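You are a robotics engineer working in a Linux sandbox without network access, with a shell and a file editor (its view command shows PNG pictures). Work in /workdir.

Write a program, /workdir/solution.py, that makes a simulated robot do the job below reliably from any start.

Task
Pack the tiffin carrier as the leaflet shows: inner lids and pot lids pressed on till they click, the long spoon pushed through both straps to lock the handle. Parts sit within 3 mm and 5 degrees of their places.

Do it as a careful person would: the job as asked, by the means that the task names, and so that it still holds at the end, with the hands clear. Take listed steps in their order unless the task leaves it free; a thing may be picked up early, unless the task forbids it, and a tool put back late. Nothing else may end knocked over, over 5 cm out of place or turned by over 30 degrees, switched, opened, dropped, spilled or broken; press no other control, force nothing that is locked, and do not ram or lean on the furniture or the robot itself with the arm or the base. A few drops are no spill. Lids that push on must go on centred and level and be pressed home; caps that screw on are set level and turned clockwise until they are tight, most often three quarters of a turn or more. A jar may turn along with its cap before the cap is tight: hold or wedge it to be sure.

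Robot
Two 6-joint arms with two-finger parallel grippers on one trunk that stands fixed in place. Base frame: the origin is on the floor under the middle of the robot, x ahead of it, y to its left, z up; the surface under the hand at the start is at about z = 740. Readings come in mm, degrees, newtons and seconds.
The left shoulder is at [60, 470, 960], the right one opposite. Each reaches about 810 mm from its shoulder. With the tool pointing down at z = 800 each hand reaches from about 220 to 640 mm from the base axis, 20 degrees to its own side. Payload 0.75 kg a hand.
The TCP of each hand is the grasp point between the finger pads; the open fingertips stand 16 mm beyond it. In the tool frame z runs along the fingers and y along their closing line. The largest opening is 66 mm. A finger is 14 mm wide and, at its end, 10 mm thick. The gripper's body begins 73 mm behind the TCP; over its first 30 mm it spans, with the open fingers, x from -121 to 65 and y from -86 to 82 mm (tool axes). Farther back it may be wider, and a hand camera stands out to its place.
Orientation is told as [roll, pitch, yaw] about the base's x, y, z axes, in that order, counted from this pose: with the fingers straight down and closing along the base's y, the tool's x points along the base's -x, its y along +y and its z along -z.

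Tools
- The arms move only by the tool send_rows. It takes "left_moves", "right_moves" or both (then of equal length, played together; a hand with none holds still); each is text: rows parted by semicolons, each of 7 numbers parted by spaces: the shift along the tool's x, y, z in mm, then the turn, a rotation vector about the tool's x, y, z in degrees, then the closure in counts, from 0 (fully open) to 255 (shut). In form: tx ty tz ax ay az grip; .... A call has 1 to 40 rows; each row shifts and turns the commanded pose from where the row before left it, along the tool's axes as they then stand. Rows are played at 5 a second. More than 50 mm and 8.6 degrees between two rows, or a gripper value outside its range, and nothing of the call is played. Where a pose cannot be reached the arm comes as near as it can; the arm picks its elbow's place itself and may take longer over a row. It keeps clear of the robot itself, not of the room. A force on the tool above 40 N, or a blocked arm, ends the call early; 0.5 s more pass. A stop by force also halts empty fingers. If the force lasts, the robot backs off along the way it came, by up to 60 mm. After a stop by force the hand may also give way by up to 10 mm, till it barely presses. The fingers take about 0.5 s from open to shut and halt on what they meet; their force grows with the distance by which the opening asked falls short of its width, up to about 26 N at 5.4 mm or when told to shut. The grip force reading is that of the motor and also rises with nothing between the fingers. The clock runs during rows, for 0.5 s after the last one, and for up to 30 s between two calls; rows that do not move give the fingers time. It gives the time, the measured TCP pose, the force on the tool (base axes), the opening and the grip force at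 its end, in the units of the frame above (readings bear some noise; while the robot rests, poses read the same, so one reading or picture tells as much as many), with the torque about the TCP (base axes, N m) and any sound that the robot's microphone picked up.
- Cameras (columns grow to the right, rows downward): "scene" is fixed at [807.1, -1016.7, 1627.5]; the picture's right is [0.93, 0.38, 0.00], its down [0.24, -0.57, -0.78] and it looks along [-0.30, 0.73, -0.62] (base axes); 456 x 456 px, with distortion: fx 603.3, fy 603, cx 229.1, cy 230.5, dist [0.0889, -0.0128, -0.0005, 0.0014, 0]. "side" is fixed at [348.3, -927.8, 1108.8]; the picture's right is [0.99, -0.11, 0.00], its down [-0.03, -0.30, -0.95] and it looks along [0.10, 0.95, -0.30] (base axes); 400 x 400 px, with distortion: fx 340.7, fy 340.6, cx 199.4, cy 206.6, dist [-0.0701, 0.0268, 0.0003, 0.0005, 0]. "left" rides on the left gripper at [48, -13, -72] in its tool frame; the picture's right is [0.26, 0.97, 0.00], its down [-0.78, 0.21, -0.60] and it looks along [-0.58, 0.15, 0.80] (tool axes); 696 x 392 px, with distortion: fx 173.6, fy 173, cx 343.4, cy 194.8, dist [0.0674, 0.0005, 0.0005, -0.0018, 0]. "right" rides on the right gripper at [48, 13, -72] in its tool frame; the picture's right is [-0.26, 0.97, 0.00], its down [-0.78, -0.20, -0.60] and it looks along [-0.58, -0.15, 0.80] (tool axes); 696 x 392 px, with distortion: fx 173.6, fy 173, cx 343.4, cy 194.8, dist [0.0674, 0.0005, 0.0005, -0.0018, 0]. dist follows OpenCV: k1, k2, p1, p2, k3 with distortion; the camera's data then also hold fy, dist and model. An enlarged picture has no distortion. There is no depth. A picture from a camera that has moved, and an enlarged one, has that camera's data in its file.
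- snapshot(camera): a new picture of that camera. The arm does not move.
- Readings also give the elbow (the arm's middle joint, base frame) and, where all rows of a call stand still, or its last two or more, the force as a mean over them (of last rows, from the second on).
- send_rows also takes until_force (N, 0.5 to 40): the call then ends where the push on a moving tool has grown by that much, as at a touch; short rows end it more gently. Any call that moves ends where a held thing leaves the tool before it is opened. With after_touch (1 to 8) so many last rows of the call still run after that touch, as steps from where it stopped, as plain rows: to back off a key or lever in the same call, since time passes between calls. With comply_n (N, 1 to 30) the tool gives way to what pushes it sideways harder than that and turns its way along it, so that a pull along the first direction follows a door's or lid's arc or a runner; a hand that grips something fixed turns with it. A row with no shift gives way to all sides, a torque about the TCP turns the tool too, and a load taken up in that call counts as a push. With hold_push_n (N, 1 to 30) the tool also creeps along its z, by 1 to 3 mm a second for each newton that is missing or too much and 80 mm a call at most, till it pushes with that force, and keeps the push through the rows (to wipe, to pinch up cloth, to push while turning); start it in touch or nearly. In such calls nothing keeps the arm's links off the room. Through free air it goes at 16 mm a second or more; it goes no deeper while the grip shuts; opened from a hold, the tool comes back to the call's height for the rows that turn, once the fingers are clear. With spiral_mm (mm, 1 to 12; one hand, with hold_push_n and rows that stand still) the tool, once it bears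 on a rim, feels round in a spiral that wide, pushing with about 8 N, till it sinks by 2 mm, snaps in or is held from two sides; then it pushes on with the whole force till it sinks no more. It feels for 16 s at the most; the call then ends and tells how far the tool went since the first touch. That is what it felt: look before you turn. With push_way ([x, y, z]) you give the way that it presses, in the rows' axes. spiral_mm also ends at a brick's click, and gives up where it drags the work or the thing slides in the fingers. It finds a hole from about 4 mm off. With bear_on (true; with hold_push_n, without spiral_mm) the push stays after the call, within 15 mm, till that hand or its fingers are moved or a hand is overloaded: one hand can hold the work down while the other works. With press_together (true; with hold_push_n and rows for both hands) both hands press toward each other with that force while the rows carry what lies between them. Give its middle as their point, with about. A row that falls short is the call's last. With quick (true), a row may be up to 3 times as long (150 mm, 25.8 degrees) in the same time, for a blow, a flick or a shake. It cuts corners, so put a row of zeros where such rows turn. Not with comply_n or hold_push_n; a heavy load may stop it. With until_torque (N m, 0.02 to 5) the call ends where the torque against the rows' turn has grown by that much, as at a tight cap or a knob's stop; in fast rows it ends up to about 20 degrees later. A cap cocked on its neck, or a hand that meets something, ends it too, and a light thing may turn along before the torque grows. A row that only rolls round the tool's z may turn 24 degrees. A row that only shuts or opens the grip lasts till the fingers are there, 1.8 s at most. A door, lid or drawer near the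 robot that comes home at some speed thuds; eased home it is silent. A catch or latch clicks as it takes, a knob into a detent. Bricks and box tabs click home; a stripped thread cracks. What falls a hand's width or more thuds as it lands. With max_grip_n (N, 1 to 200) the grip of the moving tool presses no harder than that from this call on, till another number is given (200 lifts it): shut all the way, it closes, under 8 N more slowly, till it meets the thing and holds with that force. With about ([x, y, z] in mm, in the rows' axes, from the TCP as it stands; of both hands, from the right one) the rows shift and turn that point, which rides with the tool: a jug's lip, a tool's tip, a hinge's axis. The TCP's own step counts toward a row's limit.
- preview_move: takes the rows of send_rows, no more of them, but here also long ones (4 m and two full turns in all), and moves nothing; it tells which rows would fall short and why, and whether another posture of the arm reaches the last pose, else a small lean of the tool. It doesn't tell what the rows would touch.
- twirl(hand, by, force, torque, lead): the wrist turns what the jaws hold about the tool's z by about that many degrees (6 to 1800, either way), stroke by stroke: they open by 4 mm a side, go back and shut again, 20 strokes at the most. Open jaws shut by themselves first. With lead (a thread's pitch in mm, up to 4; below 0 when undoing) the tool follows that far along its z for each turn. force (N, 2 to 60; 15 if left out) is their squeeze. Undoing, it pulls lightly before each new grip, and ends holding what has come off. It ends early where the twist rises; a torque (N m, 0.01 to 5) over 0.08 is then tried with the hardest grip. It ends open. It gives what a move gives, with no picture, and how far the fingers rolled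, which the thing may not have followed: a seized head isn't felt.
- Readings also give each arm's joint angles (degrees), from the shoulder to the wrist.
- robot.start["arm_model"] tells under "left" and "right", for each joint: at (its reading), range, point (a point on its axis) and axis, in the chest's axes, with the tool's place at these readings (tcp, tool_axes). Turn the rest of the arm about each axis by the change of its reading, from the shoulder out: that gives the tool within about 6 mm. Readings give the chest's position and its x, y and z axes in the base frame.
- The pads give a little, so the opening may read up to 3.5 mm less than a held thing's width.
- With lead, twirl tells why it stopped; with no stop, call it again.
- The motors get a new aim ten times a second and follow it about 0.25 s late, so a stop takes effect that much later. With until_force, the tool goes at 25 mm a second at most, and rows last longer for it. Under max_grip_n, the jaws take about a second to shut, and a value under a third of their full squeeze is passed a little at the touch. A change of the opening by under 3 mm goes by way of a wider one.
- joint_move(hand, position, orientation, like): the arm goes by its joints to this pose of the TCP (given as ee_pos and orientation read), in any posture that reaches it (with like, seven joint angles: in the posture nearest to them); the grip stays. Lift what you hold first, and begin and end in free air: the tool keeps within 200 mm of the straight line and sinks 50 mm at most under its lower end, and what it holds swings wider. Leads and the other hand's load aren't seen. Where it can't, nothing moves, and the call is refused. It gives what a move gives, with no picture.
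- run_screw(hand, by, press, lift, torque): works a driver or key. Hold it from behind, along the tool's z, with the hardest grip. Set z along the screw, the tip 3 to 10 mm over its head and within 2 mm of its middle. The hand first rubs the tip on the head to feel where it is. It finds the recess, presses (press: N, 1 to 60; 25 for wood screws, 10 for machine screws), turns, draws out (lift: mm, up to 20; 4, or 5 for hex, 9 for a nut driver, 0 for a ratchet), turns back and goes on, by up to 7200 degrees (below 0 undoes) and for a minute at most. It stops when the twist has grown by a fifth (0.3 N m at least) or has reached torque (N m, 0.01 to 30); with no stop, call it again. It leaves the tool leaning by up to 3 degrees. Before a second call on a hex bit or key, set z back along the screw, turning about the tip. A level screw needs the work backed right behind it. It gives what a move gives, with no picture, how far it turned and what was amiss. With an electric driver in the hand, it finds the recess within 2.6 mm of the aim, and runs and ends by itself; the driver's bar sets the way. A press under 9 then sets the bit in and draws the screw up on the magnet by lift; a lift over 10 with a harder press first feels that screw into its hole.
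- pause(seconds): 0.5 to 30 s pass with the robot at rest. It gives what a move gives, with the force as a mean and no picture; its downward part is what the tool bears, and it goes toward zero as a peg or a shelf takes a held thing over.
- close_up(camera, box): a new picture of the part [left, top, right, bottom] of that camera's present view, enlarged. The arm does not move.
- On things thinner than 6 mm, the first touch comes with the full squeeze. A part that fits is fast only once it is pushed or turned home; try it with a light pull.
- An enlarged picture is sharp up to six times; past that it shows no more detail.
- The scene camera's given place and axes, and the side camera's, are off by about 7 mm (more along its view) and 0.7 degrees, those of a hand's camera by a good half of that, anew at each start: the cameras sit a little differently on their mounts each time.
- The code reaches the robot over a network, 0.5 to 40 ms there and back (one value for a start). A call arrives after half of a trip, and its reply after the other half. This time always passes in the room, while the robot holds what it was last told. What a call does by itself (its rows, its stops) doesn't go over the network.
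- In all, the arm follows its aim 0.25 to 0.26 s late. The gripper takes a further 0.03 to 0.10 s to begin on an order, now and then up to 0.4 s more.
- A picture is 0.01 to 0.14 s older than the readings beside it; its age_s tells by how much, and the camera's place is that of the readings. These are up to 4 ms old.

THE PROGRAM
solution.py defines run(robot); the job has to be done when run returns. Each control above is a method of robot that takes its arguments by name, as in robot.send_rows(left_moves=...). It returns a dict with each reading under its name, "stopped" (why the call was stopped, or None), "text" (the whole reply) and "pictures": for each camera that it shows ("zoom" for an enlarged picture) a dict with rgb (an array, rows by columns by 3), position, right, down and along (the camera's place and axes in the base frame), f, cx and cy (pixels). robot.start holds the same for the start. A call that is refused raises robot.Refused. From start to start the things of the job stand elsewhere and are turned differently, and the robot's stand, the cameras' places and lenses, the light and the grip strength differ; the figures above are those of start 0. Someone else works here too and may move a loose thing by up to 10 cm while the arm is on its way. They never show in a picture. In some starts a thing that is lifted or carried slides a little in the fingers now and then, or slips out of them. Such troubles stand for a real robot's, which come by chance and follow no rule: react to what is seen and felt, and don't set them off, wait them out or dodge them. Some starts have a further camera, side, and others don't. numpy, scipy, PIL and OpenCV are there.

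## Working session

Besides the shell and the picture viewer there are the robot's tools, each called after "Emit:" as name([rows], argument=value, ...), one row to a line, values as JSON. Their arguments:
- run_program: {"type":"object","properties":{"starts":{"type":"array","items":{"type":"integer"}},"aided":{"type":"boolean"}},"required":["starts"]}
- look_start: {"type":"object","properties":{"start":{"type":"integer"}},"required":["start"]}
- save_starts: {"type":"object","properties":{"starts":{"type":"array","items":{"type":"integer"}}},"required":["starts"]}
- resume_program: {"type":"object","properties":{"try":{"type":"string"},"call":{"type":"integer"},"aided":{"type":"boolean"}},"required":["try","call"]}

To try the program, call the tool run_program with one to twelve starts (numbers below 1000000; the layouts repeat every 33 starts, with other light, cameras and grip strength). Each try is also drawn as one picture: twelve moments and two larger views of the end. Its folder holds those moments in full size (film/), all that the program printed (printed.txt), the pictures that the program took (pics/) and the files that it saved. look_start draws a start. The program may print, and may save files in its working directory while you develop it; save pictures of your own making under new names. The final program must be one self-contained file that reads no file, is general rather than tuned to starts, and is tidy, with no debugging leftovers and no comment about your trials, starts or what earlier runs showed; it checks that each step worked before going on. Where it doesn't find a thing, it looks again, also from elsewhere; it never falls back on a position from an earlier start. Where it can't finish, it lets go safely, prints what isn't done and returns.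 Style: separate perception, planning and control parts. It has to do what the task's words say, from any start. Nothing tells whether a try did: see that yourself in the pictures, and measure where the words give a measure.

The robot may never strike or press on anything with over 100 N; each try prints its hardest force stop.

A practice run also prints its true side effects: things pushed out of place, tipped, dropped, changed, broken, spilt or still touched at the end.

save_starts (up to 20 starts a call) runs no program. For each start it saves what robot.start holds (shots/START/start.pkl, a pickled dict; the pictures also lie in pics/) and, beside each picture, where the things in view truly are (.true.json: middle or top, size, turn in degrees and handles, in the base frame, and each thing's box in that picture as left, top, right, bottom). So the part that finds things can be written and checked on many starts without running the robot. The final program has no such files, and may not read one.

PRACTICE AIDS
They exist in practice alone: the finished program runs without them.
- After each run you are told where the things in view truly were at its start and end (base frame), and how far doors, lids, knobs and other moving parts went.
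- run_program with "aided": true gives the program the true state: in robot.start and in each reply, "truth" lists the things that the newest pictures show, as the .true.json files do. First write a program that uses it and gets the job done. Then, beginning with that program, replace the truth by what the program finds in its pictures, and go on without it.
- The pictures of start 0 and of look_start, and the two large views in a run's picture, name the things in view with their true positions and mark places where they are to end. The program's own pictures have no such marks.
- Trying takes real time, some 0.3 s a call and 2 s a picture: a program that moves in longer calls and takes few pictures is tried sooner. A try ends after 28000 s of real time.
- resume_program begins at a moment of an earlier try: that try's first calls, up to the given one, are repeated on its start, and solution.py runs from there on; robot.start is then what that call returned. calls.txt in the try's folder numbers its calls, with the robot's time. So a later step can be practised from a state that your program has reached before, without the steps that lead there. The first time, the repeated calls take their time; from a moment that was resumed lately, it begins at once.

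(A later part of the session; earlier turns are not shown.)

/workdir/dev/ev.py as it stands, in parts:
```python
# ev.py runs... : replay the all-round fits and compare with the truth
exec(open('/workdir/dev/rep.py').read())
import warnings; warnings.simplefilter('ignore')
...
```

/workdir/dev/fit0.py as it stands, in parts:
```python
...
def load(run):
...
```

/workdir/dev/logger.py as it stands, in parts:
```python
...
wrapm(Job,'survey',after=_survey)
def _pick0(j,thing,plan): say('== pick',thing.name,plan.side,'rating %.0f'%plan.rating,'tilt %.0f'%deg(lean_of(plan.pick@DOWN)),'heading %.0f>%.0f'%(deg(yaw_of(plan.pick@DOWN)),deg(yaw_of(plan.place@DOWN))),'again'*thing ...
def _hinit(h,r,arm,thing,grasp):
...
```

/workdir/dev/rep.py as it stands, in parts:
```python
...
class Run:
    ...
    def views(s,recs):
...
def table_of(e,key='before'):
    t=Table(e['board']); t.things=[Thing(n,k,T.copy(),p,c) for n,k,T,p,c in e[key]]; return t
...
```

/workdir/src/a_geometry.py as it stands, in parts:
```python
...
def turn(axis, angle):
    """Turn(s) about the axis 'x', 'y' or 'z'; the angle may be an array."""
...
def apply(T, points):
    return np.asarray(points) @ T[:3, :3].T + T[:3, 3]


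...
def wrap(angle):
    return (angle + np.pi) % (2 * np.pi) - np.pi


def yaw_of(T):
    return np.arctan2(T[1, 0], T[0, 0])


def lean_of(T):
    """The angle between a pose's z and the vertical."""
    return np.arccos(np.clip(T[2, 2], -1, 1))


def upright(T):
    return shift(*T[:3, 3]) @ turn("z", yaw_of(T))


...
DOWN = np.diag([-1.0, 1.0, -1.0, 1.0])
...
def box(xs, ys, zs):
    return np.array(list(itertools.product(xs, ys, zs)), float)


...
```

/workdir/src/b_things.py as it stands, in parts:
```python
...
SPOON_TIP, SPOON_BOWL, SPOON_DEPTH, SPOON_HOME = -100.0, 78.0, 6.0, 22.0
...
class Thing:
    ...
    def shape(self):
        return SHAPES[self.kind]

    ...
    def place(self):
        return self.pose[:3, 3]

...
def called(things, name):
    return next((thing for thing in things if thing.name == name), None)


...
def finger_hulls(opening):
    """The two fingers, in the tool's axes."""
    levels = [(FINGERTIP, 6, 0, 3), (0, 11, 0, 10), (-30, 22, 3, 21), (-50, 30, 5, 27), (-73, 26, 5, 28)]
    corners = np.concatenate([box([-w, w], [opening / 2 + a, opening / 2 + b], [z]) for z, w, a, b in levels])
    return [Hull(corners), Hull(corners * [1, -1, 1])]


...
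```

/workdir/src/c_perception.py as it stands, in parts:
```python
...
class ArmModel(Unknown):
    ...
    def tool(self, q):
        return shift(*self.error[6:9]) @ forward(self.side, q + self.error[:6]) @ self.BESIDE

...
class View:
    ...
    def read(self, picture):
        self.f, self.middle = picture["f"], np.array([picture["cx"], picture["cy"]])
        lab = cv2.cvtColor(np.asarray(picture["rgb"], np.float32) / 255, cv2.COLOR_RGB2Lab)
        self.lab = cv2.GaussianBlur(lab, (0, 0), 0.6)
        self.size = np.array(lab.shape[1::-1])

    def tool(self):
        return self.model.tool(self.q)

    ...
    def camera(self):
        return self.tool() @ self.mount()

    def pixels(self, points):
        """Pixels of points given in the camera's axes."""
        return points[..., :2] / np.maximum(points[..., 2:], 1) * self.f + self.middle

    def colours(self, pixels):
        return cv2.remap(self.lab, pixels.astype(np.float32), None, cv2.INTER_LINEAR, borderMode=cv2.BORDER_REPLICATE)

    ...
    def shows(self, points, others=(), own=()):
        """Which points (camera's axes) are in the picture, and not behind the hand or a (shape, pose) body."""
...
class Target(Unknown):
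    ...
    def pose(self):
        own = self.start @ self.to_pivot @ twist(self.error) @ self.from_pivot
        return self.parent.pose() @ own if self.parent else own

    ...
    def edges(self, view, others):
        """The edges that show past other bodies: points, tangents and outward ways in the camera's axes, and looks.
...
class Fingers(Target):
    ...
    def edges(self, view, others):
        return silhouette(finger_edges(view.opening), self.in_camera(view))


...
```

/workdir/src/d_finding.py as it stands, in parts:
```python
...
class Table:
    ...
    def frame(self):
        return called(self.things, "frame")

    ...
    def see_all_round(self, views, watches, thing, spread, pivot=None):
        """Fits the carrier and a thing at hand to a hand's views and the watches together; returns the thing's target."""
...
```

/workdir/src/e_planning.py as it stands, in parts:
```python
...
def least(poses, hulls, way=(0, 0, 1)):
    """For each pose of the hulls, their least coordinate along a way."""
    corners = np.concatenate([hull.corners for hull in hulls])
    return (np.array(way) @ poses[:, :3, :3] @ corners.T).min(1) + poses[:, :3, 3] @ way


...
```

View /tmp/m.png

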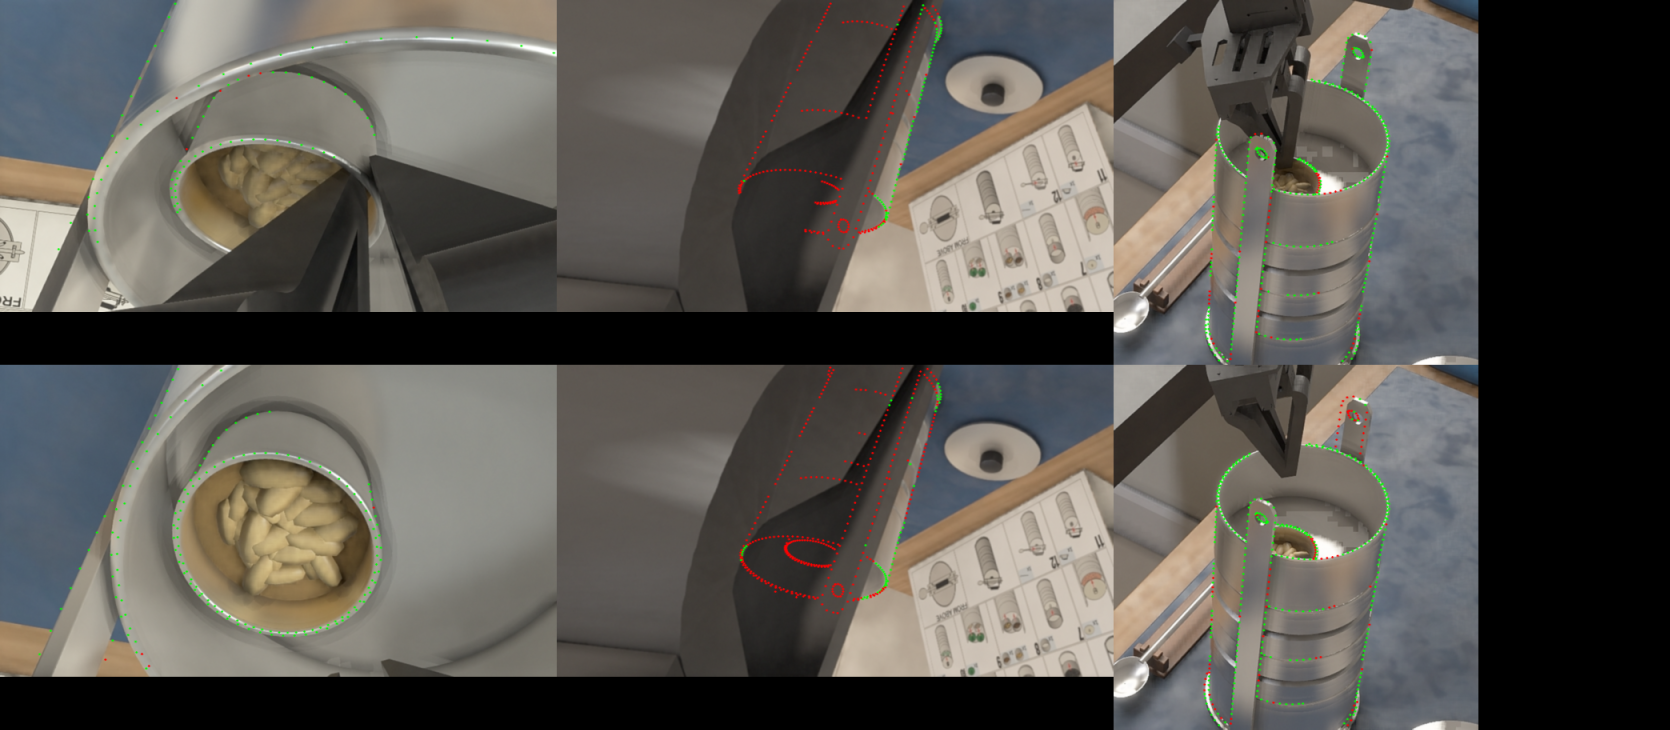

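```bash
cd /workdir; export OMP_NUM_THREADS=1; cat > /tmp/t2.py <<'E'
exec(open('/workdir/dev/rep.py').read())
for name in sys.argv[1:]:
  r=Run(name)
  for n,e in r.round:
    t=table_of(e,'after'); th=t.things[e['thing']]
    if not th.packed: continue
    v=r.views(e['views'][:1])[0]; H=v.tool()
    low=least(H[None],finger_hulls(round(v.opening)))[0]
    nxt=[p for k,m,p in r.ev if k=='pic' and m>n and any(x['name']==th.name for x in p['truth'] or [])]
    cur=[x['centre'] for x in v.truth if x['name']==th.name]
    print(name,n,th.name,'tips over top %.1f'%(low-th.place[2]-th.shape.height),'tilt %.0f'%deg(lean_of(H@DOWN)),cur and nxt and np.subtract([x['centre'] for x in nxt[0]['truth'] if x['name']==th.name][0],cur[0]))
E
python3 /tmp/t2.py 025_start0 025_start4 025_start10 025_start16; sed -n 300,312p runs/025_start16/calls.txt | cut -c1-250
```

```text
025_start0 87 rice tier tips over top 28.1 tilt 9 [0. 0. 0.]
025_start0 127 dal tier tips over top -2.1 tilt 8 [0. 0. 0.]
025_start0 167 dal tier's inner lid tips over top 17.4 tilt 40 []
025_start0 206 rasam tier tips over top 1.5 tilt 6 [0. 0. 0.]
025_start0 246 rasam tier's inner lid tips over top 19.2 tilt 8 []
025_start0 291 empty tier tips over top 5.2 tilt 13 [-1. -1.  0.]
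025_start0 340 cashew pot tips over top 48.2 tilt 21 [0. 0. 0.]
025_start0 394 spice pot tips over top 51.4 tilt 29 []
025_start0 460 cashew pot's lid tips over top 27.4 tilt 29 []
025_start0 525 spice pot's lid tips over top 26.3 tilt 28 []
025_start0 534 spice pot's lid tips over top 21.9 tilt 31 []
025_start0 571 spice pot's lid tips over top 24.8 tilt 29 []
025_start0 611 carrier lid tips over top -1.9 tilt 40 [0. 0. 0.]
025_start0 701 handle tips over top 18.1 tilt 33 []
025_start0 792 spoon tips over top 47.2 tilt 32 []
025_start0 800 spoon tips over top -9.6 tilt 7 []
025_start4 92 rice tier tips over top 32.7 tilt 41 [0. 0. 0.]
025_start4 142 dal tier tips over top 1.8 tilt 8 [0. 0. 0.]
025_start4 182 dal tier's inner lid tips over top 20.6 tilt 28 []
025_start4 221 rasam tier tips over top 2.2 tilt 15 [0. 0. 0.]
025_start4 261 rasam tier's inner lid tips over top 25.3 tilt 8 []
025_start4 300 empty tier tips over top 4.9 tilt 30 [0. 0. 0.]
025_start4 364 cashew pot tips over top 45.4 tilt 22 [0. 0. 0.]
025_start4 418 spice pot tips over top 46.4 tilt 10 []
025_start4 427 spice pot tips over top 18.7 tilt 1 []
025_start4 449 spice pot tips over top 50.2 tilt 0 []
025_start4 516 cashew pot's lid tips over top 30.9 tilt 22 []
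025_start4 583 spice pot's lid tips over top 31.2 tilt 22 []
025_start4 592 spice pot's lid tips over top 28.0 tilt 15 []
025_start4 614 spice pot's lid tips over top 27.3 tilt 15 []
025_start4 653 carrier lid tips over top 4.5 tilt 41 [0. 0. 0.]
025_start4 692 handle tips over top 16.0 tilt 40 []
025_start4 752 spoon tips over top 46.1 tilt 37 []
025_start10 92 rice tier tips over top 27.7 tilt 9 [0. 0. 0.]
025_start10 132 dal tier tips over top 5.5 tilt 40 [0. 0. 0.]
025_start10 171 dal tier's inner lid tips over top 15.4 tilt 39 []
025_start10 220 rasam tier tips over top 3.6 tilt 30 [0. 0. 0.]
025_start10 260 rasam tier's inner lid tips over top 16.8 tilt 40 []
025_start10 305 empty tier tips over top 3.5 tilt 16 [-1.  0.  0.]
025_start10 344 cashew pot tips over top 50.8 tilt 22 [0. 0. 0.]
025_start10 388 spice pot tips over top 50.2 tilt 22 []
025_start10 484 cashew pot's lid tips over top 31.1 tilt 32 []
025_start10 493 cashew pot's lid tips over top 23.3 tilt 30 []
025_start10 542 spice pot's lid tips over top 23.0 tilt 29 []
025_start10 551 spice pot's lid tips over top 21.6 tilt 22 []
025_start10 590 carrier lid tips over top 1.8 tilt 50 [0. 0. 0.]
025_start10 639 handle tips over top 17.7 tilt 40 []
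025_start10 714 spoon tips over top 40.6 tilt 42 []
025_start16 92 rice tier tips over top 23.2 tilt 8 [0. 0. 0.]
025_start16 137 dal tier tips over top 5.7 tilt 40 [0. 0. 0.]
025_start16 177 dal tier's inner lid tips over top 26.6 tilt 27 []
025_start16 216 rasam tier tips over top -1.0 tilt 7 [-1.  0.  0.]
025_start16 256 rasam tier's inner lid tips over top 24.4 tilt 8 []
025_start16 306 empty tier tips over top -1.0 tilt 15 [-3. -1.  0.]
025_start16 345 cashew pot tips over top 45.7 tilt 20 [0. 0. 0.]
025_start16 384 spice pot tips over top 51.8 tilt 28 []
025_start16 450 cashew pot's lid tips over top 27.4 tilt 29 []
025_start16 493 spice pot's lid tips over top 24.5 tilt 30 []
025_start16 601 carrier lid tips over top 7.7 tilt 22 [0. 0. 0.]
025_start16 642 handle tips over top 11.5 tilt 36 []
025_start16 717 spoon tips over top 43.8 tilt 40 []
300 433.7 s send_rows
301 435.4 s send_rows
302 436.6 s send_rows
303 436.6 s close_up
304 436.6 s close_up
305 437.0 s close_up
306 437.1 s close_up
307 447.0 s send_rows
308 448.2 s send_rows
309 454.9 s send_rows
310 454.9 s close_up
311 455.3 s close_up
312 457.2 s send_rows
```

```bash
cd /workdir; export OMP_NUM_THREADS=1; cat > dev/sp.py <<'E'
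# sp.py runs: replay the spoon's tracking from the lift on
exec(open('/workdir/dev/ev.py').read().split("if __name__")[0])
def tip_err(t,th,tr):
    s=[x for x in tr if 'spoon' in x['name'] and 'rest' not in x['name']]; f=[x for x in tr if x['name']=='carrier frame']
    if not s or not f: return None
    s,f=s[0],f[0]; F=t.frame.pose; R=upright(F)[:3,:3]
    return apply(inv(F),apply(th.pose,[0,0,-1.5]))-turn('z',-rad(f['yaw']))[:3,:3]@(np.array(s['centre'])-[*f['centre'][:2],750]),deg(wrap(2*(yaw_of(th.pose)-yaw_of(F)-rad(s['yaw']-f['yaw'])))/2)
def go(name):
    r=Run(name); out=[name]
    fo=[(n,e) for n,e in r.follow if e['step']=='spoon' and e['parts'][0][0]=='spoon' and e['spread'][3]==4]
    n0,e=fo[0]; inside=inv(r.views(e['views'])[-1].tool())@e['out']
    for n,e in r.round:
        t=table_of(e); th=t.things[e['thing']]
        if n<n0 or th.packed: continue
        views=r.views(e['views']); tr=sum((v.truth or [] for v in views),[]); hand=views[1].tool()
        old=table_of(e,'after'); th.pose=hand@inside; p0=th.pose
        s=t.see_all_round(views[:2],views[2:],th,[1.5,1.5,1.5,DEG,DEG,DEG],inv(inside)[:3,3])
        tip=[SPOON_TIP,0,0]
        out.append(f"{n} old {tip_err(old,old.things[e['thing']],tr)[0]} new {tip_err(t,th,tr)[0]} {tip_err(t,th,tr)[1]:.1f} tip moved {inv(p0)[:3,:3]@(apply(th.pose,tip)-apply(p0,tip))} tip {apply(inv(t.frame.pose),apply(th.pose,tip))-[0,0,236]} {s.seen} {s.agreement:.2f}")
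        inside=inv(hand)@th.pose
    return '\n'.join(out)
DEG=float(sys.argv[1])
from multiprocessing import Pool
print('\n'.join(Pool(2).map(go,sys.argv[2:])))
E
python3 dev/sp.py 2 025_start0 025_start4 025_start10 025_start16;  python3 dev/sp.py 1 025_start0 025_start4 025_start10 025_start16
```

```text
025_start0
726 old [-2.6 -0.9  0.5] new [-1.   1.7 -0.7] 0.2 tip moved [ 0.3  1.3 -2.1] tip [77.4 20.7 -2.4] 315 0.74
736 old [-10.4  -6.1   0.1] new [-10.3   4.7  -1.4] 2.7 tip moved [ 0.1 -2.   7.5] tip [51.8  4.9  2.5] 144 0.60
742 old [-2.9 -0.4 -0.1] new [-1.7  1.9 -1.5] 0.9 tip moved [-0.6  1.8 -5.1] tip [79.3  1.9 -0.7] 308 0.73
752 old [-11.7   5.7  -0.1] new [-10.6   5.9  -0.6] 2.6 tip moved [-0.3 -0.1  6.7] tip [51.5  2.8  2.6] 145 0.63
758 old [-2.5  3.1  0.7] new [ 1.7 -0.8 -1.7] 0.3 tip moved [1.5 7.6 6.6] tip [-60.2  -3.5   3.2] 224 0.70
768 old [ 0.2 -3.5  2.3] new [ 1.4 -2.  -2.2] 1.5 tip moved [ 0.3 -2.9  5.1] tip [-61.3  -8.9  -3.8] 164 0.77
774 old [-0.4 -2.5 -0.6] new [ 1.1 -1.  -1.9] 0.9 tip moved [ 0.1  1.6 -3. ] tip [-40.5  -8.8  -3.7] 217 0.73
784 old [-1.4 -2.3  2.6] new [-0.2 -0.5 -1.6] 0.1 tip moved [ 0.7  1.7 -0.3] tip [-72.3   2.4  -4.7] 146 0.75
025_start4
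718 old [-1.3  2.2 -0.4] new [-1.   1.4 -0.4] 0.5 tip moved [-1.1  0.2 -2.2] tip [76.   1.3 -1. ] 360 0.80
728 old [-3.1  2.2 -1.2] new [-2.3  1.6 -1.2] -0.2 tip moved [-1.1  0.3 -2. ] tip [49.7  1.  -1.1] 337 0.80
734 old [-2.4  0.7  1.1] new [-1.2  0.8 -2.7] 0.7 tip moved [ 0.1 -0.8 -3.4] tip [-44.2   0.3  -2.6] 184 0.71
744 old [-1.6 -1.   3.4] new [-1.  -3.8  1.1] 2.7 tip moved [-0.2 -7.8  7.3] tip [-70.9  -7.9  -1.3] 213 0.61
025_start10
664 old [-1.4  1.5 -0.5] new [-0.6  1.4  0.7] 0.0 tip moved [ 0.8 -0.3  0.6] tip [78.4  3.  -0.6] 321 0.80
674 old [ 0.4  0.5 -0.3] new [0.5 0.6 0.4] 0.1 tip moved [-0.3  0.1 -0.7] tip [51.5  0.4 -0.8] 295 0.79
680 old [ 0.6 -1.8  0.6] new [ 0.4 -1.9  0.8] 1.7 tip moved [-0.8 -5.1  0.1] tip [-45.5  -3.9  -0.1] 285 0.71
690 old [ 3.8 -3.3 -1.5] new [ 3.7 -2.5 -2. ] -0.7 tip moved [-0.3  3.   1.5] tip [-60.2   6.2   2.7] 233 0.71
696 old [ 3.2 -1.7  0.9] new [ 0.9 -2.8  0.8] 2.3 tip moved [ 0.1 -4.7  1.1] tip [-46.1  -4.3   3.2] 314 0.68
706 old [ 1.  -0.1  2.9] new [0.7 0.3 2.9] -0.3 tip moved [0.  6.7 2.5] tip [-75.3   2.4   2.6] 219 0.66
025_start16
667 old [-3.1  2.3 -1.4] new [-3.   2.1 -1. ] 0.9 tip moved [-1.   0.1 -1.6] tip [76.   1.2 -3.3] 337 0.88
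677 old [-1.2  1.2 -0.9] new [-1.4  0.9 -1.2] 0.9 tip moved [-0.2 -0.  -0.9] tip [51.6  1.1 -0.4] 292 0.90
683 old [-0.9  0.   0.9] new [ 1.1 -0.6 -0.3] 0.6 tip moved [ 1.  -0.8 -0.5] tip [-42.9   0.1  -0.2] 182 0.85
693 old [-1.2  2.4  1.6] new [-0.7  2.5  1.5] -1.8 tip moved [-0.3  6.6  3.5] tip [-71.6   6.6   2.1] 158 0.73
699 old [-1.8 -0.5  0.2] new [-3.2  0.8 -0.7] -0.2 tip moved [-2.4 -1.8 -3. ] tip [-48.2   3.   -0.9] 175 0.77
709 old [-1.9  1.5  1.9] new [-3.2  1.4  0.9] -0.8 tip moved [-0.1  0.7  2.3] tip [-73.2   5.6   0.6] 145 0.72
025_start0
726 old [-2.6 -0.9  0.5] new [-1.2  1.7 -0.7] 0.3 tip moved [ 0.1  1.2 -2.1] tip [77.3 20.7 -2.5] 309 0.73
736 old [-10.4  -6.1   0.1] new [-9.7  4.9 -2. ] 2.2 tip moved [ 0.8 -0.7  5.6] tip [52.5  6.1  0.6] 148 0.62
742 old [-2.9 -0.4 -0.1] new [-1.7  1.8 -1.5] 0.9 tip moved [-1.1  0.4 -3.1] tip [79.4  1.8 -0.7] 308 0.73
752 old [-11.7   5.7  -0.1] new [-10.    6.1  -1.2] 2.1 tip moved [0.1 1.  5.1] tip [52.   3.8  1. ] 153 0.62
758 old [-2.5  3.1  0.7] new [ 1.4 -0.8 -1.7] 0.4 tip moved [0.9 6.5 8. ] tip [-60.4  -3.7   3.2] 226 0.71
768 old [ 0.2 -3.5  2.3] new [ 0.8 -1.4  0.4] 1.0 tip moved [ 0.1 -1.1 10.3] tip [-62.   -7.5   1.8] 219 0.65
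774 old [-0.4 -2.5 -0.6] new [-1.6 -2.1 -0.4] 1.6 tip moved [-1.  -2.4 -4.3] tip [-43.2 -11.1  -0.1] 256 0.72
784 old [-1.4 -2.3  2.6] new [-0.6 -0.7 -0.8] 0.4 tip moved [ 1.9  3.5 -2.2] tip [-72.7   1.7  -2.6] 149 0.80
025_start4
718 old [-1.3  2.2 -0.4] new [-1.   1.4 -0.3] 0.5 tip moved [-1.1  0.2 -2.2] tip [76.1  1.3 -0.9] 361 0.79
728 old [-3.1  2.2 -1.2] new [-1.7  1.5 -1.1] -0.3 tip moved [-0.7  0.4 -2.1] tip [50.3  1.1 -1.2] 332 0.81
734 old [-2.4  0.7  1.1] new [-2.   0.6  0.9] 0.7 tip moved [-0.8 -1.1  3.3] tip [-45.    0.2   4.2] 242 0.64
744 old [-1.6 -1.   3.4] new [-0.8 -0.9  3.5] 1.2 tip moved [ 0.1 -1.7  5.6] tip [-70.7  -2.2   4.2] 234 0.71
025_start10
664 old [-1.4  1.5 -0.5] new [-0.6  1.4  0.7] 0.0 tip moved [ 0.8 -0.3  0.6] tip [78.4  3.  -0.6] 325 0.79
674 old [ 0.4  0.5 -0.3] new [0.2 0.5 0.5] 0.1 tip moved [-0.4  0.  -0.6] tip [51.2  0.3 -0.8] 294 0.80
680 old [ 0.6 -1.8  0.6] new [ 0.5 -1.6  0.3] 1.6 tip moved [-0.7 -4.6 -1.4] tip [-45.5  -3.5  -1.6] 230 0.73
690 old [ 3.8 -3.3 -1.5] new [ 3.9 -2.6 -2. ] -0.7 tip moved [-0.3  2.4  2.9] tip [-59.9   6.    2.8] 233 0.73
696 old [ 3.2 -1.7  0.9] new [ 2.6 -1.3  0.7] 0.4 tip moved [1.4 0.3 0.9] tip [-44.3   0.6   2.9] 288 0.74
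706 old [ 1.  -0.1  2.9] new [1.4 0.1 2.8] -0.7 tip moved [-0.7  2.3  2.6] tip [-74.5   2.8   2.3] 225 0.65
025_start16
667 old [-3.1  2.3 -1.4] new [-2.9  2.1 -1. ] 0.9 tip moved [-1.   0.1 -1.6] tip [76.   1.3 -3.3] 337 0.87
677 old [-1.2  1.2 -0.9] new [-1.4  0.9 -1.2] 0.9 tip moved [-0.2 -0.  -0.9] tip [51.6  1.1 -0.4] 293 0.89
683 old [-0.9  0.   0.9] new [ 0.9 -0.5 -0.2] 0.5 tip moved [ 0.8 -0.6 -0.3] tip [-43.1   0.3   0.1] 182 0.84
693 old [-1.2  2.4  1.6] new [-0.9  2.2  0.8] -1.5 tip moved [-0.3  5.3  1.8] tip [-71.9   5.7   0.5] 155 0.70
699 old [-1.8 -0.5  0.2] new [-0.7 -0.2  0.5] 0.5 tip moved [-0.1 -3.6 -1. ] tip [-45.7   0.7   0.2] 171 0.84
709 old [-1.9  1.5  1.9] new [-1.8  1.4  1.5] -0.9 tip moved [-0.1  3.3  2.4] tip [-71.7   5.7   0.9] 145 0.78
```

```bash
cd /workdir; export OMP_NUM_THREADS=1; python3 - <<'E'
s=open('dev/sp.py').read()
s=s.replace("[1.5,1.5,1.5,DEG,DEG,DEG]","[1.5,1.5,1.5,1.5,1.5,1.5] if n==[m for m,_ in r.round if m>n0][0] else [MM,MM,MM,DEG,DEG,DEG]").replace("DEG=float(sys.argv[1])","MM,DEG=eval(sys.argv[1])")
s=s.replace('''f"{n} old {tip_err(old,old.things[e['thing']],tr)[0]} new {tip_err(t,th,tr)[0]} {tip_err(t,th,tr)[1]:.1f} tip moved''','''f"{n} new {tip_err(t,th,tr)[0]} {tip_err(t,th,tr)[1]:.1f} TIPERR {tip_err(t,th,tr)[0][1]-1.745*tip_err(t,th,tr)[1]:.1f} tip moved''')
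open('dev/sp.py','w').write(s)
E
python3 dev/sp.py 0.01,0.01 025_start4 025_start10 025_start16 025_start0;  python3 dev/sp.py 0.7,0.4 025_start4 025_start10 025_start16 025_start0
```

```text
025_start4
718 new [-1.   1.4 -0.4] 0.5 TIPERR 0.5 tip moved [-1.1  0.2 -2.2] tip [76.   1.3 -1. ] 360 0.79
728 new [-1.1  2.  -0. ] 0.1 TIPERR 1.8 tip moved [0. 0. 0.] tip [50.9  0.8  0.8] 334 0.54
734 new [-0.6  0.5  0.7] 1.4 TIPERR -1.9 tip moved [0. 0. 0.] tip [-43.6  -1.1   3. ] 236 0.48
744 new [ 0.1 -0.3  0.7] -0.0 TIPERR -0.2 tip moved [0. 0. 0.] tip [-69.9   0.5  -2.5] 159 0.59
025_start10
664 new [-0.6  1.3  0.7] 0.0 TIPERR 1.3 tip moved [ 0.8 -0.3  0.7] tip [78.4  3.  -0.6] 323 0.80
674 new [0.5 0.3 0.4] 0.0 TIPERR 0.3 tip moved [-0. -0. -0.] tip [51.5  0.3 -0.4] 303 0.81
680 new [ 2.2 -0.4  1.3] -0.2 TIPERR -0.0 tip moved [0. 0. 0.] tip [-43.8   1.    0.6] 282 0.54
690 new [ 5.2 -1.7 -1.9] -1.6 TIPERR 1.1 tip moved [0. 0. 0.] tip [-58.6   8.5   1.7] 240 0.51
696 new [ 1.9 -0.5  0.1] -0.3 TIPERR -0.0 tip moved [-0. -0.  0.] tip [-45.    2.5   1.2] 279 0.69
706 new [ 2.4 -0.4  1. ] -0.8 TIPERR 1.0 tip moved [0. 0. 0.] tip [-73.6   2.6  -2. ] 173 0.47
025_start16
667 new [-3.   2.1 -1. ] 0.9 TIPERR 0.5 tip moved [-1.1  0.1 -1.6] tip [76.   1.3 -3.3] 337 0.87
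677 new [-1.3  0.9 -1.1] 0.9 TIPERR -0.6 tip moved [ 0. -0. -0.] tip [51.7  1.2  0.2] 295 0.85
683 new [-0.2 -0.2  0.2] 0.3 TIPERR -0.8 tip moved [-0. -0.  0.] tip [-44.2   1.    1.3] 185 0.84
693 new [-1.3  0.2  0.3] -0.1 TIPERR 0.3 tip moved [-0. -0.  0.] tip [-72.3   1.2  -0.2] 142 0.79
699 new [-1.3 -0.3  0.2] 0.9 TIPERR -1.9 tip moved [-0.  0. -0.] tip [-46.3  -0.1   0. ] 175 0.84
709 new [-1.5 -0.3  0.6] 0.6 TIPERR -1.4 tip moved [-0.  0. -0.] tip [-71.5   1.3  -1. ] 135 0.81
025_start0
726 new [-1.1  1.7 -0.7] 0.3 TIPERR 1.2 tip moved [ 0.1  1.2 -2.1] tip [77.4 20.7 -2.5] 314 0.74
736 new [-10.9  10.1  -4.8] 3.0 TIPERR 4.9 tip moved [0. 0. 0.] tip [51.2  9.9 -5.1] 154 0.47
742 new [-1.   1.2 -2.2] 0.6 TIPERR 0.2 tip moved [0. 0. 0.] tip [80.1  1.8 -3. ] 312 0.57
752 new [-10.4   3.   -6.6] 0.9 TIPERR 1.5 tip moved [0. 0. 0.] tip [51.7  2.9 -8. ] 271 0.42
758 new [ 1.1 -3.6 -8.7] 2.5 TIPERR -8.0 tip moved [0. 0. 0.] tip [-60.5 -10.1 -13. ] 113 0.41
768 new [  0.8  -2.7 -10.8] 2.6 TIPERR -7.3 tip moved [0. 0. 0.] tip [-60.8 -11.6 -24.7] 126 0.29
774 new [ 0.9 -3.4 -9.8] 2.4 TIPERR -7.7 tip moved [0. 0. 0.] tip [-39.8 -13.9 -22. ] 176 0.29
784 new [-0.9 -3.3 -9.2] 2.4 TIPERR -7.5 tip moved [0. 0. 0.] tip [-72.3  -4.4 -22.4] 101 0.25
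025_start4
718 new [-1.   1.4 -0.4] 0.5 TIPERR 0.5 tip moved [-1.1  0.2 -2.2] tip [76.   1.3 -1. ] 360 0.79
728 new [-1.6  1.5 -1. ] -0.3 TIPERR 1.9 tip moved [-0.3  0.2 -1.8] tip [50.4  0.9 -0.9] 332 0.79
734 new [-1.5  1.   0.7] 0.2 TIPERR 0.6 tip moved [-0.4  0.3  2.5] tip [-44.4   1.5   3.6] 236 0.63
744 new [-0.6 -0.1  0.8] -0.2 TIPERR 0.3 tip moved [0. 0. 0.] tip [-70.6   1.   -1.8] 135 0.60
025_start10
664 new [-0.6  1.3  0.7] 0.0 TIPERR 1.3 tip moved [ 0.8 -0.3  0.7] tip [78.4  3.  -0.6] 323 0.80
674 new [0.6 0.5 0.4] 0.0 TIPERR 0.5 tip moved [-0.2  0.1 -0.7] tip [51.6  0.5 -0.8] 300 0.79
680 new [ 1.1 -0.7 -0.1] 0.7 TIPERR -1.9 tip moved [-0.3 -2.1 -2.1] tip [-44.9  -0.9  -2.4] 220 0.74
690 new [ 4.6 -2.8 -3.4] -0.5 TIPERR -2.0 tip moved [-0.2 -0.8  0.2] tip [-59.3   5.4  -0.6] 189 0.76
696 new [ 1.9 -1.8 -0.4] 1.5 TIPERR -4.4 tip moved [ 0.  -1.6  1. ] tip [-45.1  -1.9  -0.3] 296 0.65
706 new [ 1.5 -2.5  0.1] 1.2 TIPERR -4.6 tip moved [-0.1 -1.  -0.4] tip [-74.4  -3.   -4. ] 170 0.68
025_start16
667 new [-3.   2.1 -1. ] 0.9 TIPERR 0.5 tip moved [-1.1  0.1 -1.6] tip [76.   1.3 -3.3] 337 0.87
677 new [-1.3  0.9 -1.3] 0.9 TIPERR -0.6 tip moved [-0.1 -0.  -0.7] tip [51.7  1.1 -0.4] 293 0.89
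683 new [ 0.5 -0.5 -0.2] 0.5 TIPERR -1.4 tip moved [ 0.3 -0.6 -0.2] tip [-43.4   0.4   0.4] 185 0.82
693 new [-0.9  0.2  0.3] 0.0 TIPERR 0.2 tip moved [0.1 0.6 0.3] tip [-71.9   1.1  -0.8] 143 0.79
699 new [-1.1 -0.4  0.2] 0.7 TIPERR -1.6 tip moved [-0.2  0.3 -0.2] tip [-46.1   0.1  -0.6] 173 0.84
709 new [-1.4 -0.2  0.7] 0.3 TIPERR -0.6 tip moved [0.2 0.3 0.7] tip [-71.4   2.1  -1.3] 124 0.76
025_start0
726 new [-1.1  1.7 -0.7] 0.3 TIPERR 1.2 tip moved [ 0.1  1.2 -2.1] tip [77.4 20.7 -2.5] 314 0.74
736 new [-10.9  10.1  -4.8] 3.0 TIPERR 4.9 tip moved [0. 0. 0.] tip [51.2  9.9 -5.1] 166 0.50
742 new [-1.6  1.7 -1.5] 0.8 TIPERR 0.3 tip moved [-0.3 -0.   2.1] tip [79.5  1.9 -1. ] 310 0.72
752 new [-10.1   8.1  -4. ] 2.6 TIPERR 3.6 tip moved [0. 0. 0.] tip [51.9  5.  -4.9] 168 0.57
758 new [ 2.  -1.3 -2.6] 0.7 TIPERR -2.6 tip moved [ 1.9  5.9 11.3] tip [-59.9  -4.8   0.6] 217 0.67
768 new [ 2.4 -0.7 -4.1] 1.0 TIPERR -2.4 tip moved [0.6 0.4 1.8] tip [-60.2  -6.8  -9.2] 131 0.74
774 new [ 1.6 -0.5 -2.9] 0.7 TIPERR -1.7 tip moved [-0.6  0.3  0.4] tip [-40.   -7.9  -5.9] 192 0.75
784 new [-0.1 -1.3 -2. ] 0.7 TIPERR -2.6 tip moved [ 0.1 -0.8  0.6] tip [-72.1   0.5  -5.9] 125 0.74
```

```bash
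cd /workdir; ls runs/025_start16 runs/025_start16/film; ls runs/*.png 2>/dev/null | tail -5; cat runs/025_start16/printed.txt | head -20; ls shots/0 shots/0/pics; python3 -c "
import json;d=json.load(open('/workdir/shots/0/pics/000_scene.true.json'));print(json.dumps(d)[:3500])"
```

```text
runs/025_start16:
calls.txt
events.pkl
film
film.png
log.txt
pics
printed.txt
solution.py

runs/025_start16/film:
00_0s.png
01_44s.png
02_94s.png
03_137s.png
04_174s.png
05_247s.png
06_309s.png
07_432s.png
08_534s.png
09_759s.png
10_913s.png
11_1040s.png
carrier lid: the carrier is not where it was
The carrier is packed.
shots/0:
pics
start.pkl

shots/0/pics:
000_left.json
000_left.png
000_left.true.json
000_right.json
000_right.png
000_right.true.json
000_scene.json
000_scene.png
000_scene.true.json
000_side.json
000_side.png
000_side.true.json
{"time_s": 0.0, "things": [{"name": "carrier frame", "centre": [415.0, 20.0, 875.0], "size": [126.0, 122.0, 250.0], "yaw": -90.0, "tilt": 0, "foot_top_z": [750.0, 1000.0], "box": [213, 119, 265, 245]}, {"name": "rice tier", "centre": [550.0, -140.0, 777.0], "size": [117.0, 117.0, 54.0], "yaw": -90.0, "tilt": 0, "foot_top_z": [750.0, 804.0], "box": [244, 250, 303, 306]}, {"name": "dal tier", "centre": [585.0, 168.0, 777.0], "size": [117.0, 117.0, 54.0], "yaw": 100.0, "tilt": 0, "foot_top_z": [750.0, 804.0], "box": [303, 177, 355, 222]}, {"name": "rasam tier", "centre": [633.0, 373.0, 777.0], "size": [117.0, 117.0, 54.0], "yaw": 9.0, "tilt": 0, "foot_top_z": [750.0, 804.0], "box": [343, 141, 392, 181]}, {"name": "empty tier", "centre": [400.0, -140.0, 777.0], "size": [117.0, 117.0, 54.0], "yaw": -90.0, "tilt": 0, "foot_top_z": [750.0, 804.0], "box": [177, 233, 233, 287]}, {"name": "spice powder pot", "centre": [515.0, -255.0, 762.0], "size": [49.0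, 48.0, 25.0], "yaw": -90.0, "tilt": 0, "foot_top_z": [750.0, 775.0], "box": [223, 304, 248, 330]}, {"name": "cashew pot", "centre": [528.0, -404.0, 762.0], "size": [49.0, 48.0, 25.0], "yaw": 162.0, "tilt": 0, "foot_top_z": [750.0, 775.0], "box": [197, 362, 225, 392]}, {"name": "carrier lid", "centre": [570.0, 20.0, 764.0], "size": [116.0, 116.0, 28.0], "yaw": -90.0, "tilt": 0, "foot_top_z": [750.0, 778.0], "box": [277, 226, 330, 260]}, {"name": "carrier handle", "centre": [335.0, -280.0, 777.0], "size": [142.0, 32.0, 54.0], "yaw": -90.0, "tilt": 0, "foot_top_z": [750.0, 804.0], "box": [122, 276, 170, 332]}, {"name": "long spoon", "centre": [312.0, 28.0, 768.0], "size": [200.0, 30.0, 8.0], "yaw": -90.0, "tilt": 11, "foot_top_z": [761.0, 775.0], "box": [178, 188, 217, 235]}, {"name": "inner lid", "centre": [400.0, 180.0, 758.0], "size": [107.0, 107.0, 17.0], "yaw": -90.0, "tilt": 0, "foot_top_z": [750.0, 767.0], "box": [236, 177, 278, 202]}, {"name": "inner lid", "centre": [430.0, 393.0, 758.0], "size": [107.0, 107.0, 17.0], "yaw": -3.0, "tilt": 0, "foot_top_z": [750.0, 767.0], "box": [273, 141, 313, 162]}, {"name": "pot lid", "centre": [377.0, -415.0, 758.0], "size": [49.0, 49.0, 20.0], "yaw": -106.0, "tilt": 32, "foot_top_z": [734.0, 783.0], "box": [119, 345, 146, 373]}, {"name": "pot lid", "centre": [425.0, -255.0, 760.0], "size": [49.0, 49.0, 20.0], "yaw": -90.0, "tilt": 0, "foot_top_z": [750.0, 770.0], "box": [181, 298, 206, 317]}, {"name": "spoon rest", "centre": [312.0, 45.0, 760.0], "size": [132.0, 34.0, 20.0], "yaw": -90.0, "tilt": 0, "foot_top_z": [750.0, 770.0], "box": [186, 191, 219, 230]}, {"name": "blue board", "centre": [460.0, 20.0, 745.0], "size": [860.0, 350.0, 10.0], "yaw": -90.0, "tilt": 0, "foot_top_z": [740.0, 750.0], "box": [90, 133, 363, 409]}]}
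```

View /workdir/runs/025_start16/film.png

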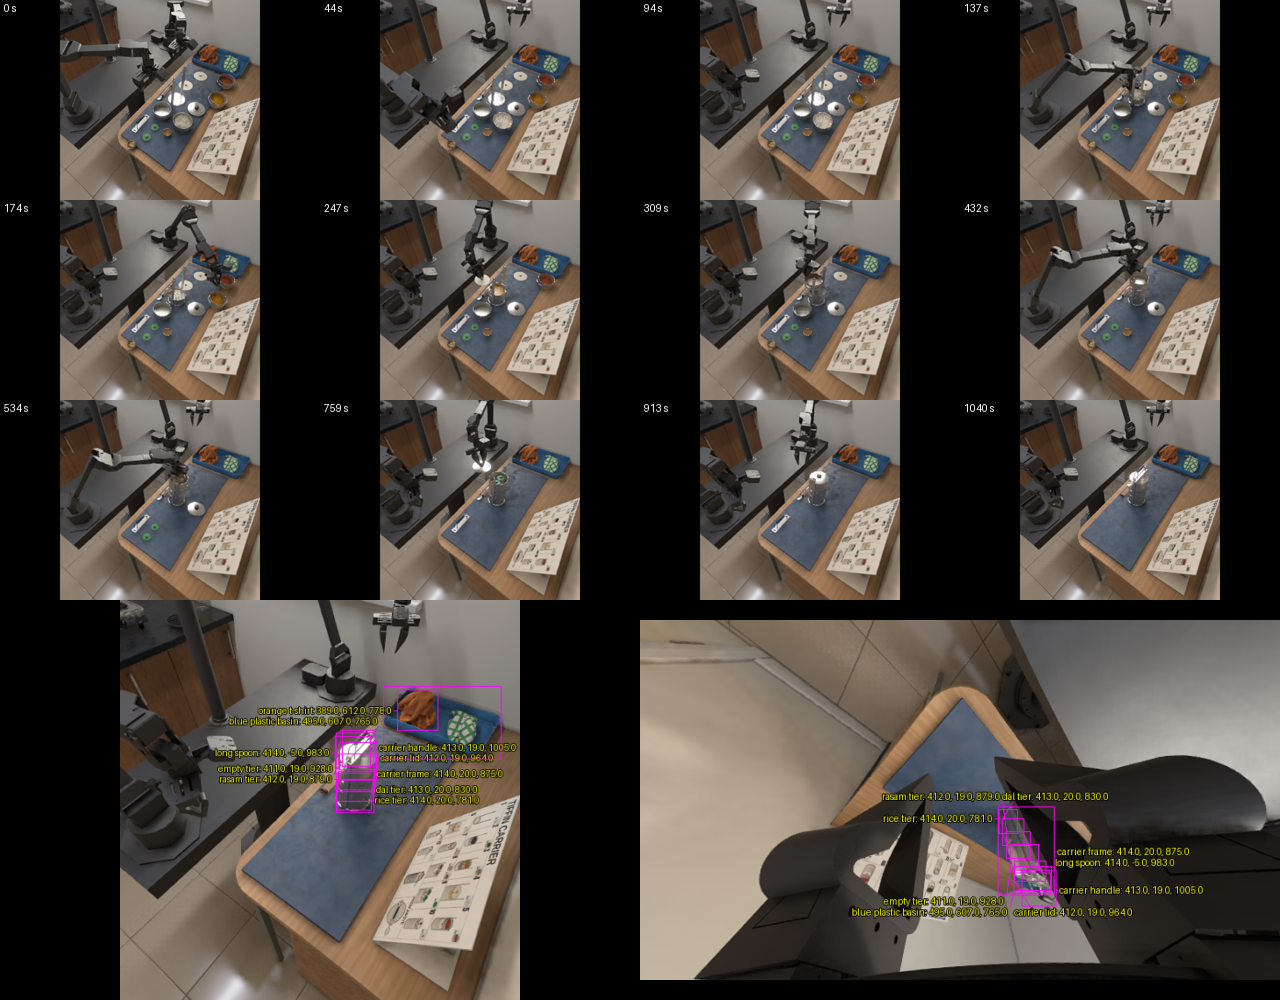

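```bash
cd /workdir; export OMP_NUM_THREADS=1; cat > /tmp/t3.py <<'E'
exec(open('/workdir/dev/rep.py').read())
def gone_along(befores, afters, points, way):
    distances, unlike = np.arange(-3, 15, 0.5), 0
    points = (points[:, None] + box(*[[-1, 1]] * 3)).reshape(-1, 3)
    for pair in zip(befores, afters):
        shown = points[np.all([view.shows(apply(inv(view.camera()), points)) for view in pair], axis=0)]
        if len(shown):
            then, now = (view.colours(view.pixels(apply(inv(view.camera()), shown + np.multiply.outer(d, way)[:, None])))[..., 0]
                         for view, d in zip(pair, ([0], distances)))
            unlike = unlike + np.minimum(np.abs(now - then), 20).sum(1)
    return distances[np.argmin(unlike)],np.min(unlike)/np.median(unlike)
for name in sys.argv[1:]:
    r=Run(name); R=[(n,e) for n,e in r.round if e['step']=='spoon' and not e['before'][e['thing']][3]]
    for (n,a),(m,b) in zip(R[::2],R[1::2]):
        A,B=r.views(a['views']),r.views(b['views']); t=table_of(a,'after'); h=called(t.things,'handle'); way=-t.frame.pose[:3,0]
        pts=apply(h.pose,h.shape.edges[:,:3])
        f=lambda V:[x['centre'] for x in V[3].truth if x['name']=='carrier handle'][0]
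        print(name,n,m,'true',np.subtract(f(B),f(A)),[ '%.1f %.2f'%gone_along([A[k] for k in ks],[B[k] for k in ks],pts,way) for ks in ([2],[3],[2,3])])
E
python3 /tmp/t3.py 025_start0 025_start4 025_start10 025_start16
```

```text
025_start0 726 736 true [ 0. 18.  3.] ['14.5 0.95', '14.5 0.88', '14.5 0.92']
025_start0 742 752 true [ 1. 19.  3.] ['14.5 0.86', '14.5 0.79', '14.5 0.83']
025_start0 758 768 true [0. 4. 0.] ['6.0 0.88', '6.0 0.76', '6.0 0.86']
025_start0 774 784 true [0. 0. 0.] ['0.5 0.66', '0.0 0.35', '0.5 0.59']
025_start4 718 728 true [0. 0. 0.] ['0.0 0.24', '-3.0 nan', '0.0 0.24']
025_start4 734 744 true [0. 0. 0.] ['0.0 0.26', '-3.0 nan', '0.0 0.26']
025_start10 664 674 true [0. 0. 0.] ['-0.5 0.39', '0.0 0.22', '0.0 0.33']
025_start10 680 690 true [6. 8. 2.] ['14.5 0.95', '2.5 0.97', '10.0 0.99']
025_start10 696 706 true [0. 0. 0.] ['0.0 0.57', '0.0 0.25', '0.0 0.44']
025_start16 667 677 true [0. 0. 0.] ['0.5 0.79', '0.0 0.25', '0.0 0.52']
025_start16 683 693 true [0. 0. 0.] ['-0.5 0.19', '0.0 0.39', '0.0 0.34']
025_start16 699 709 true [1. 0. 0.] ['0.0 0.65', '0.0 0.40', '0.0 0.52']/tmp/t3.py:11: RuntimeWarning: invalid value encountered in scalar divide
  return distances[np.argmin(unlike)],np.min(unlike)/np.median(unlike)
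```

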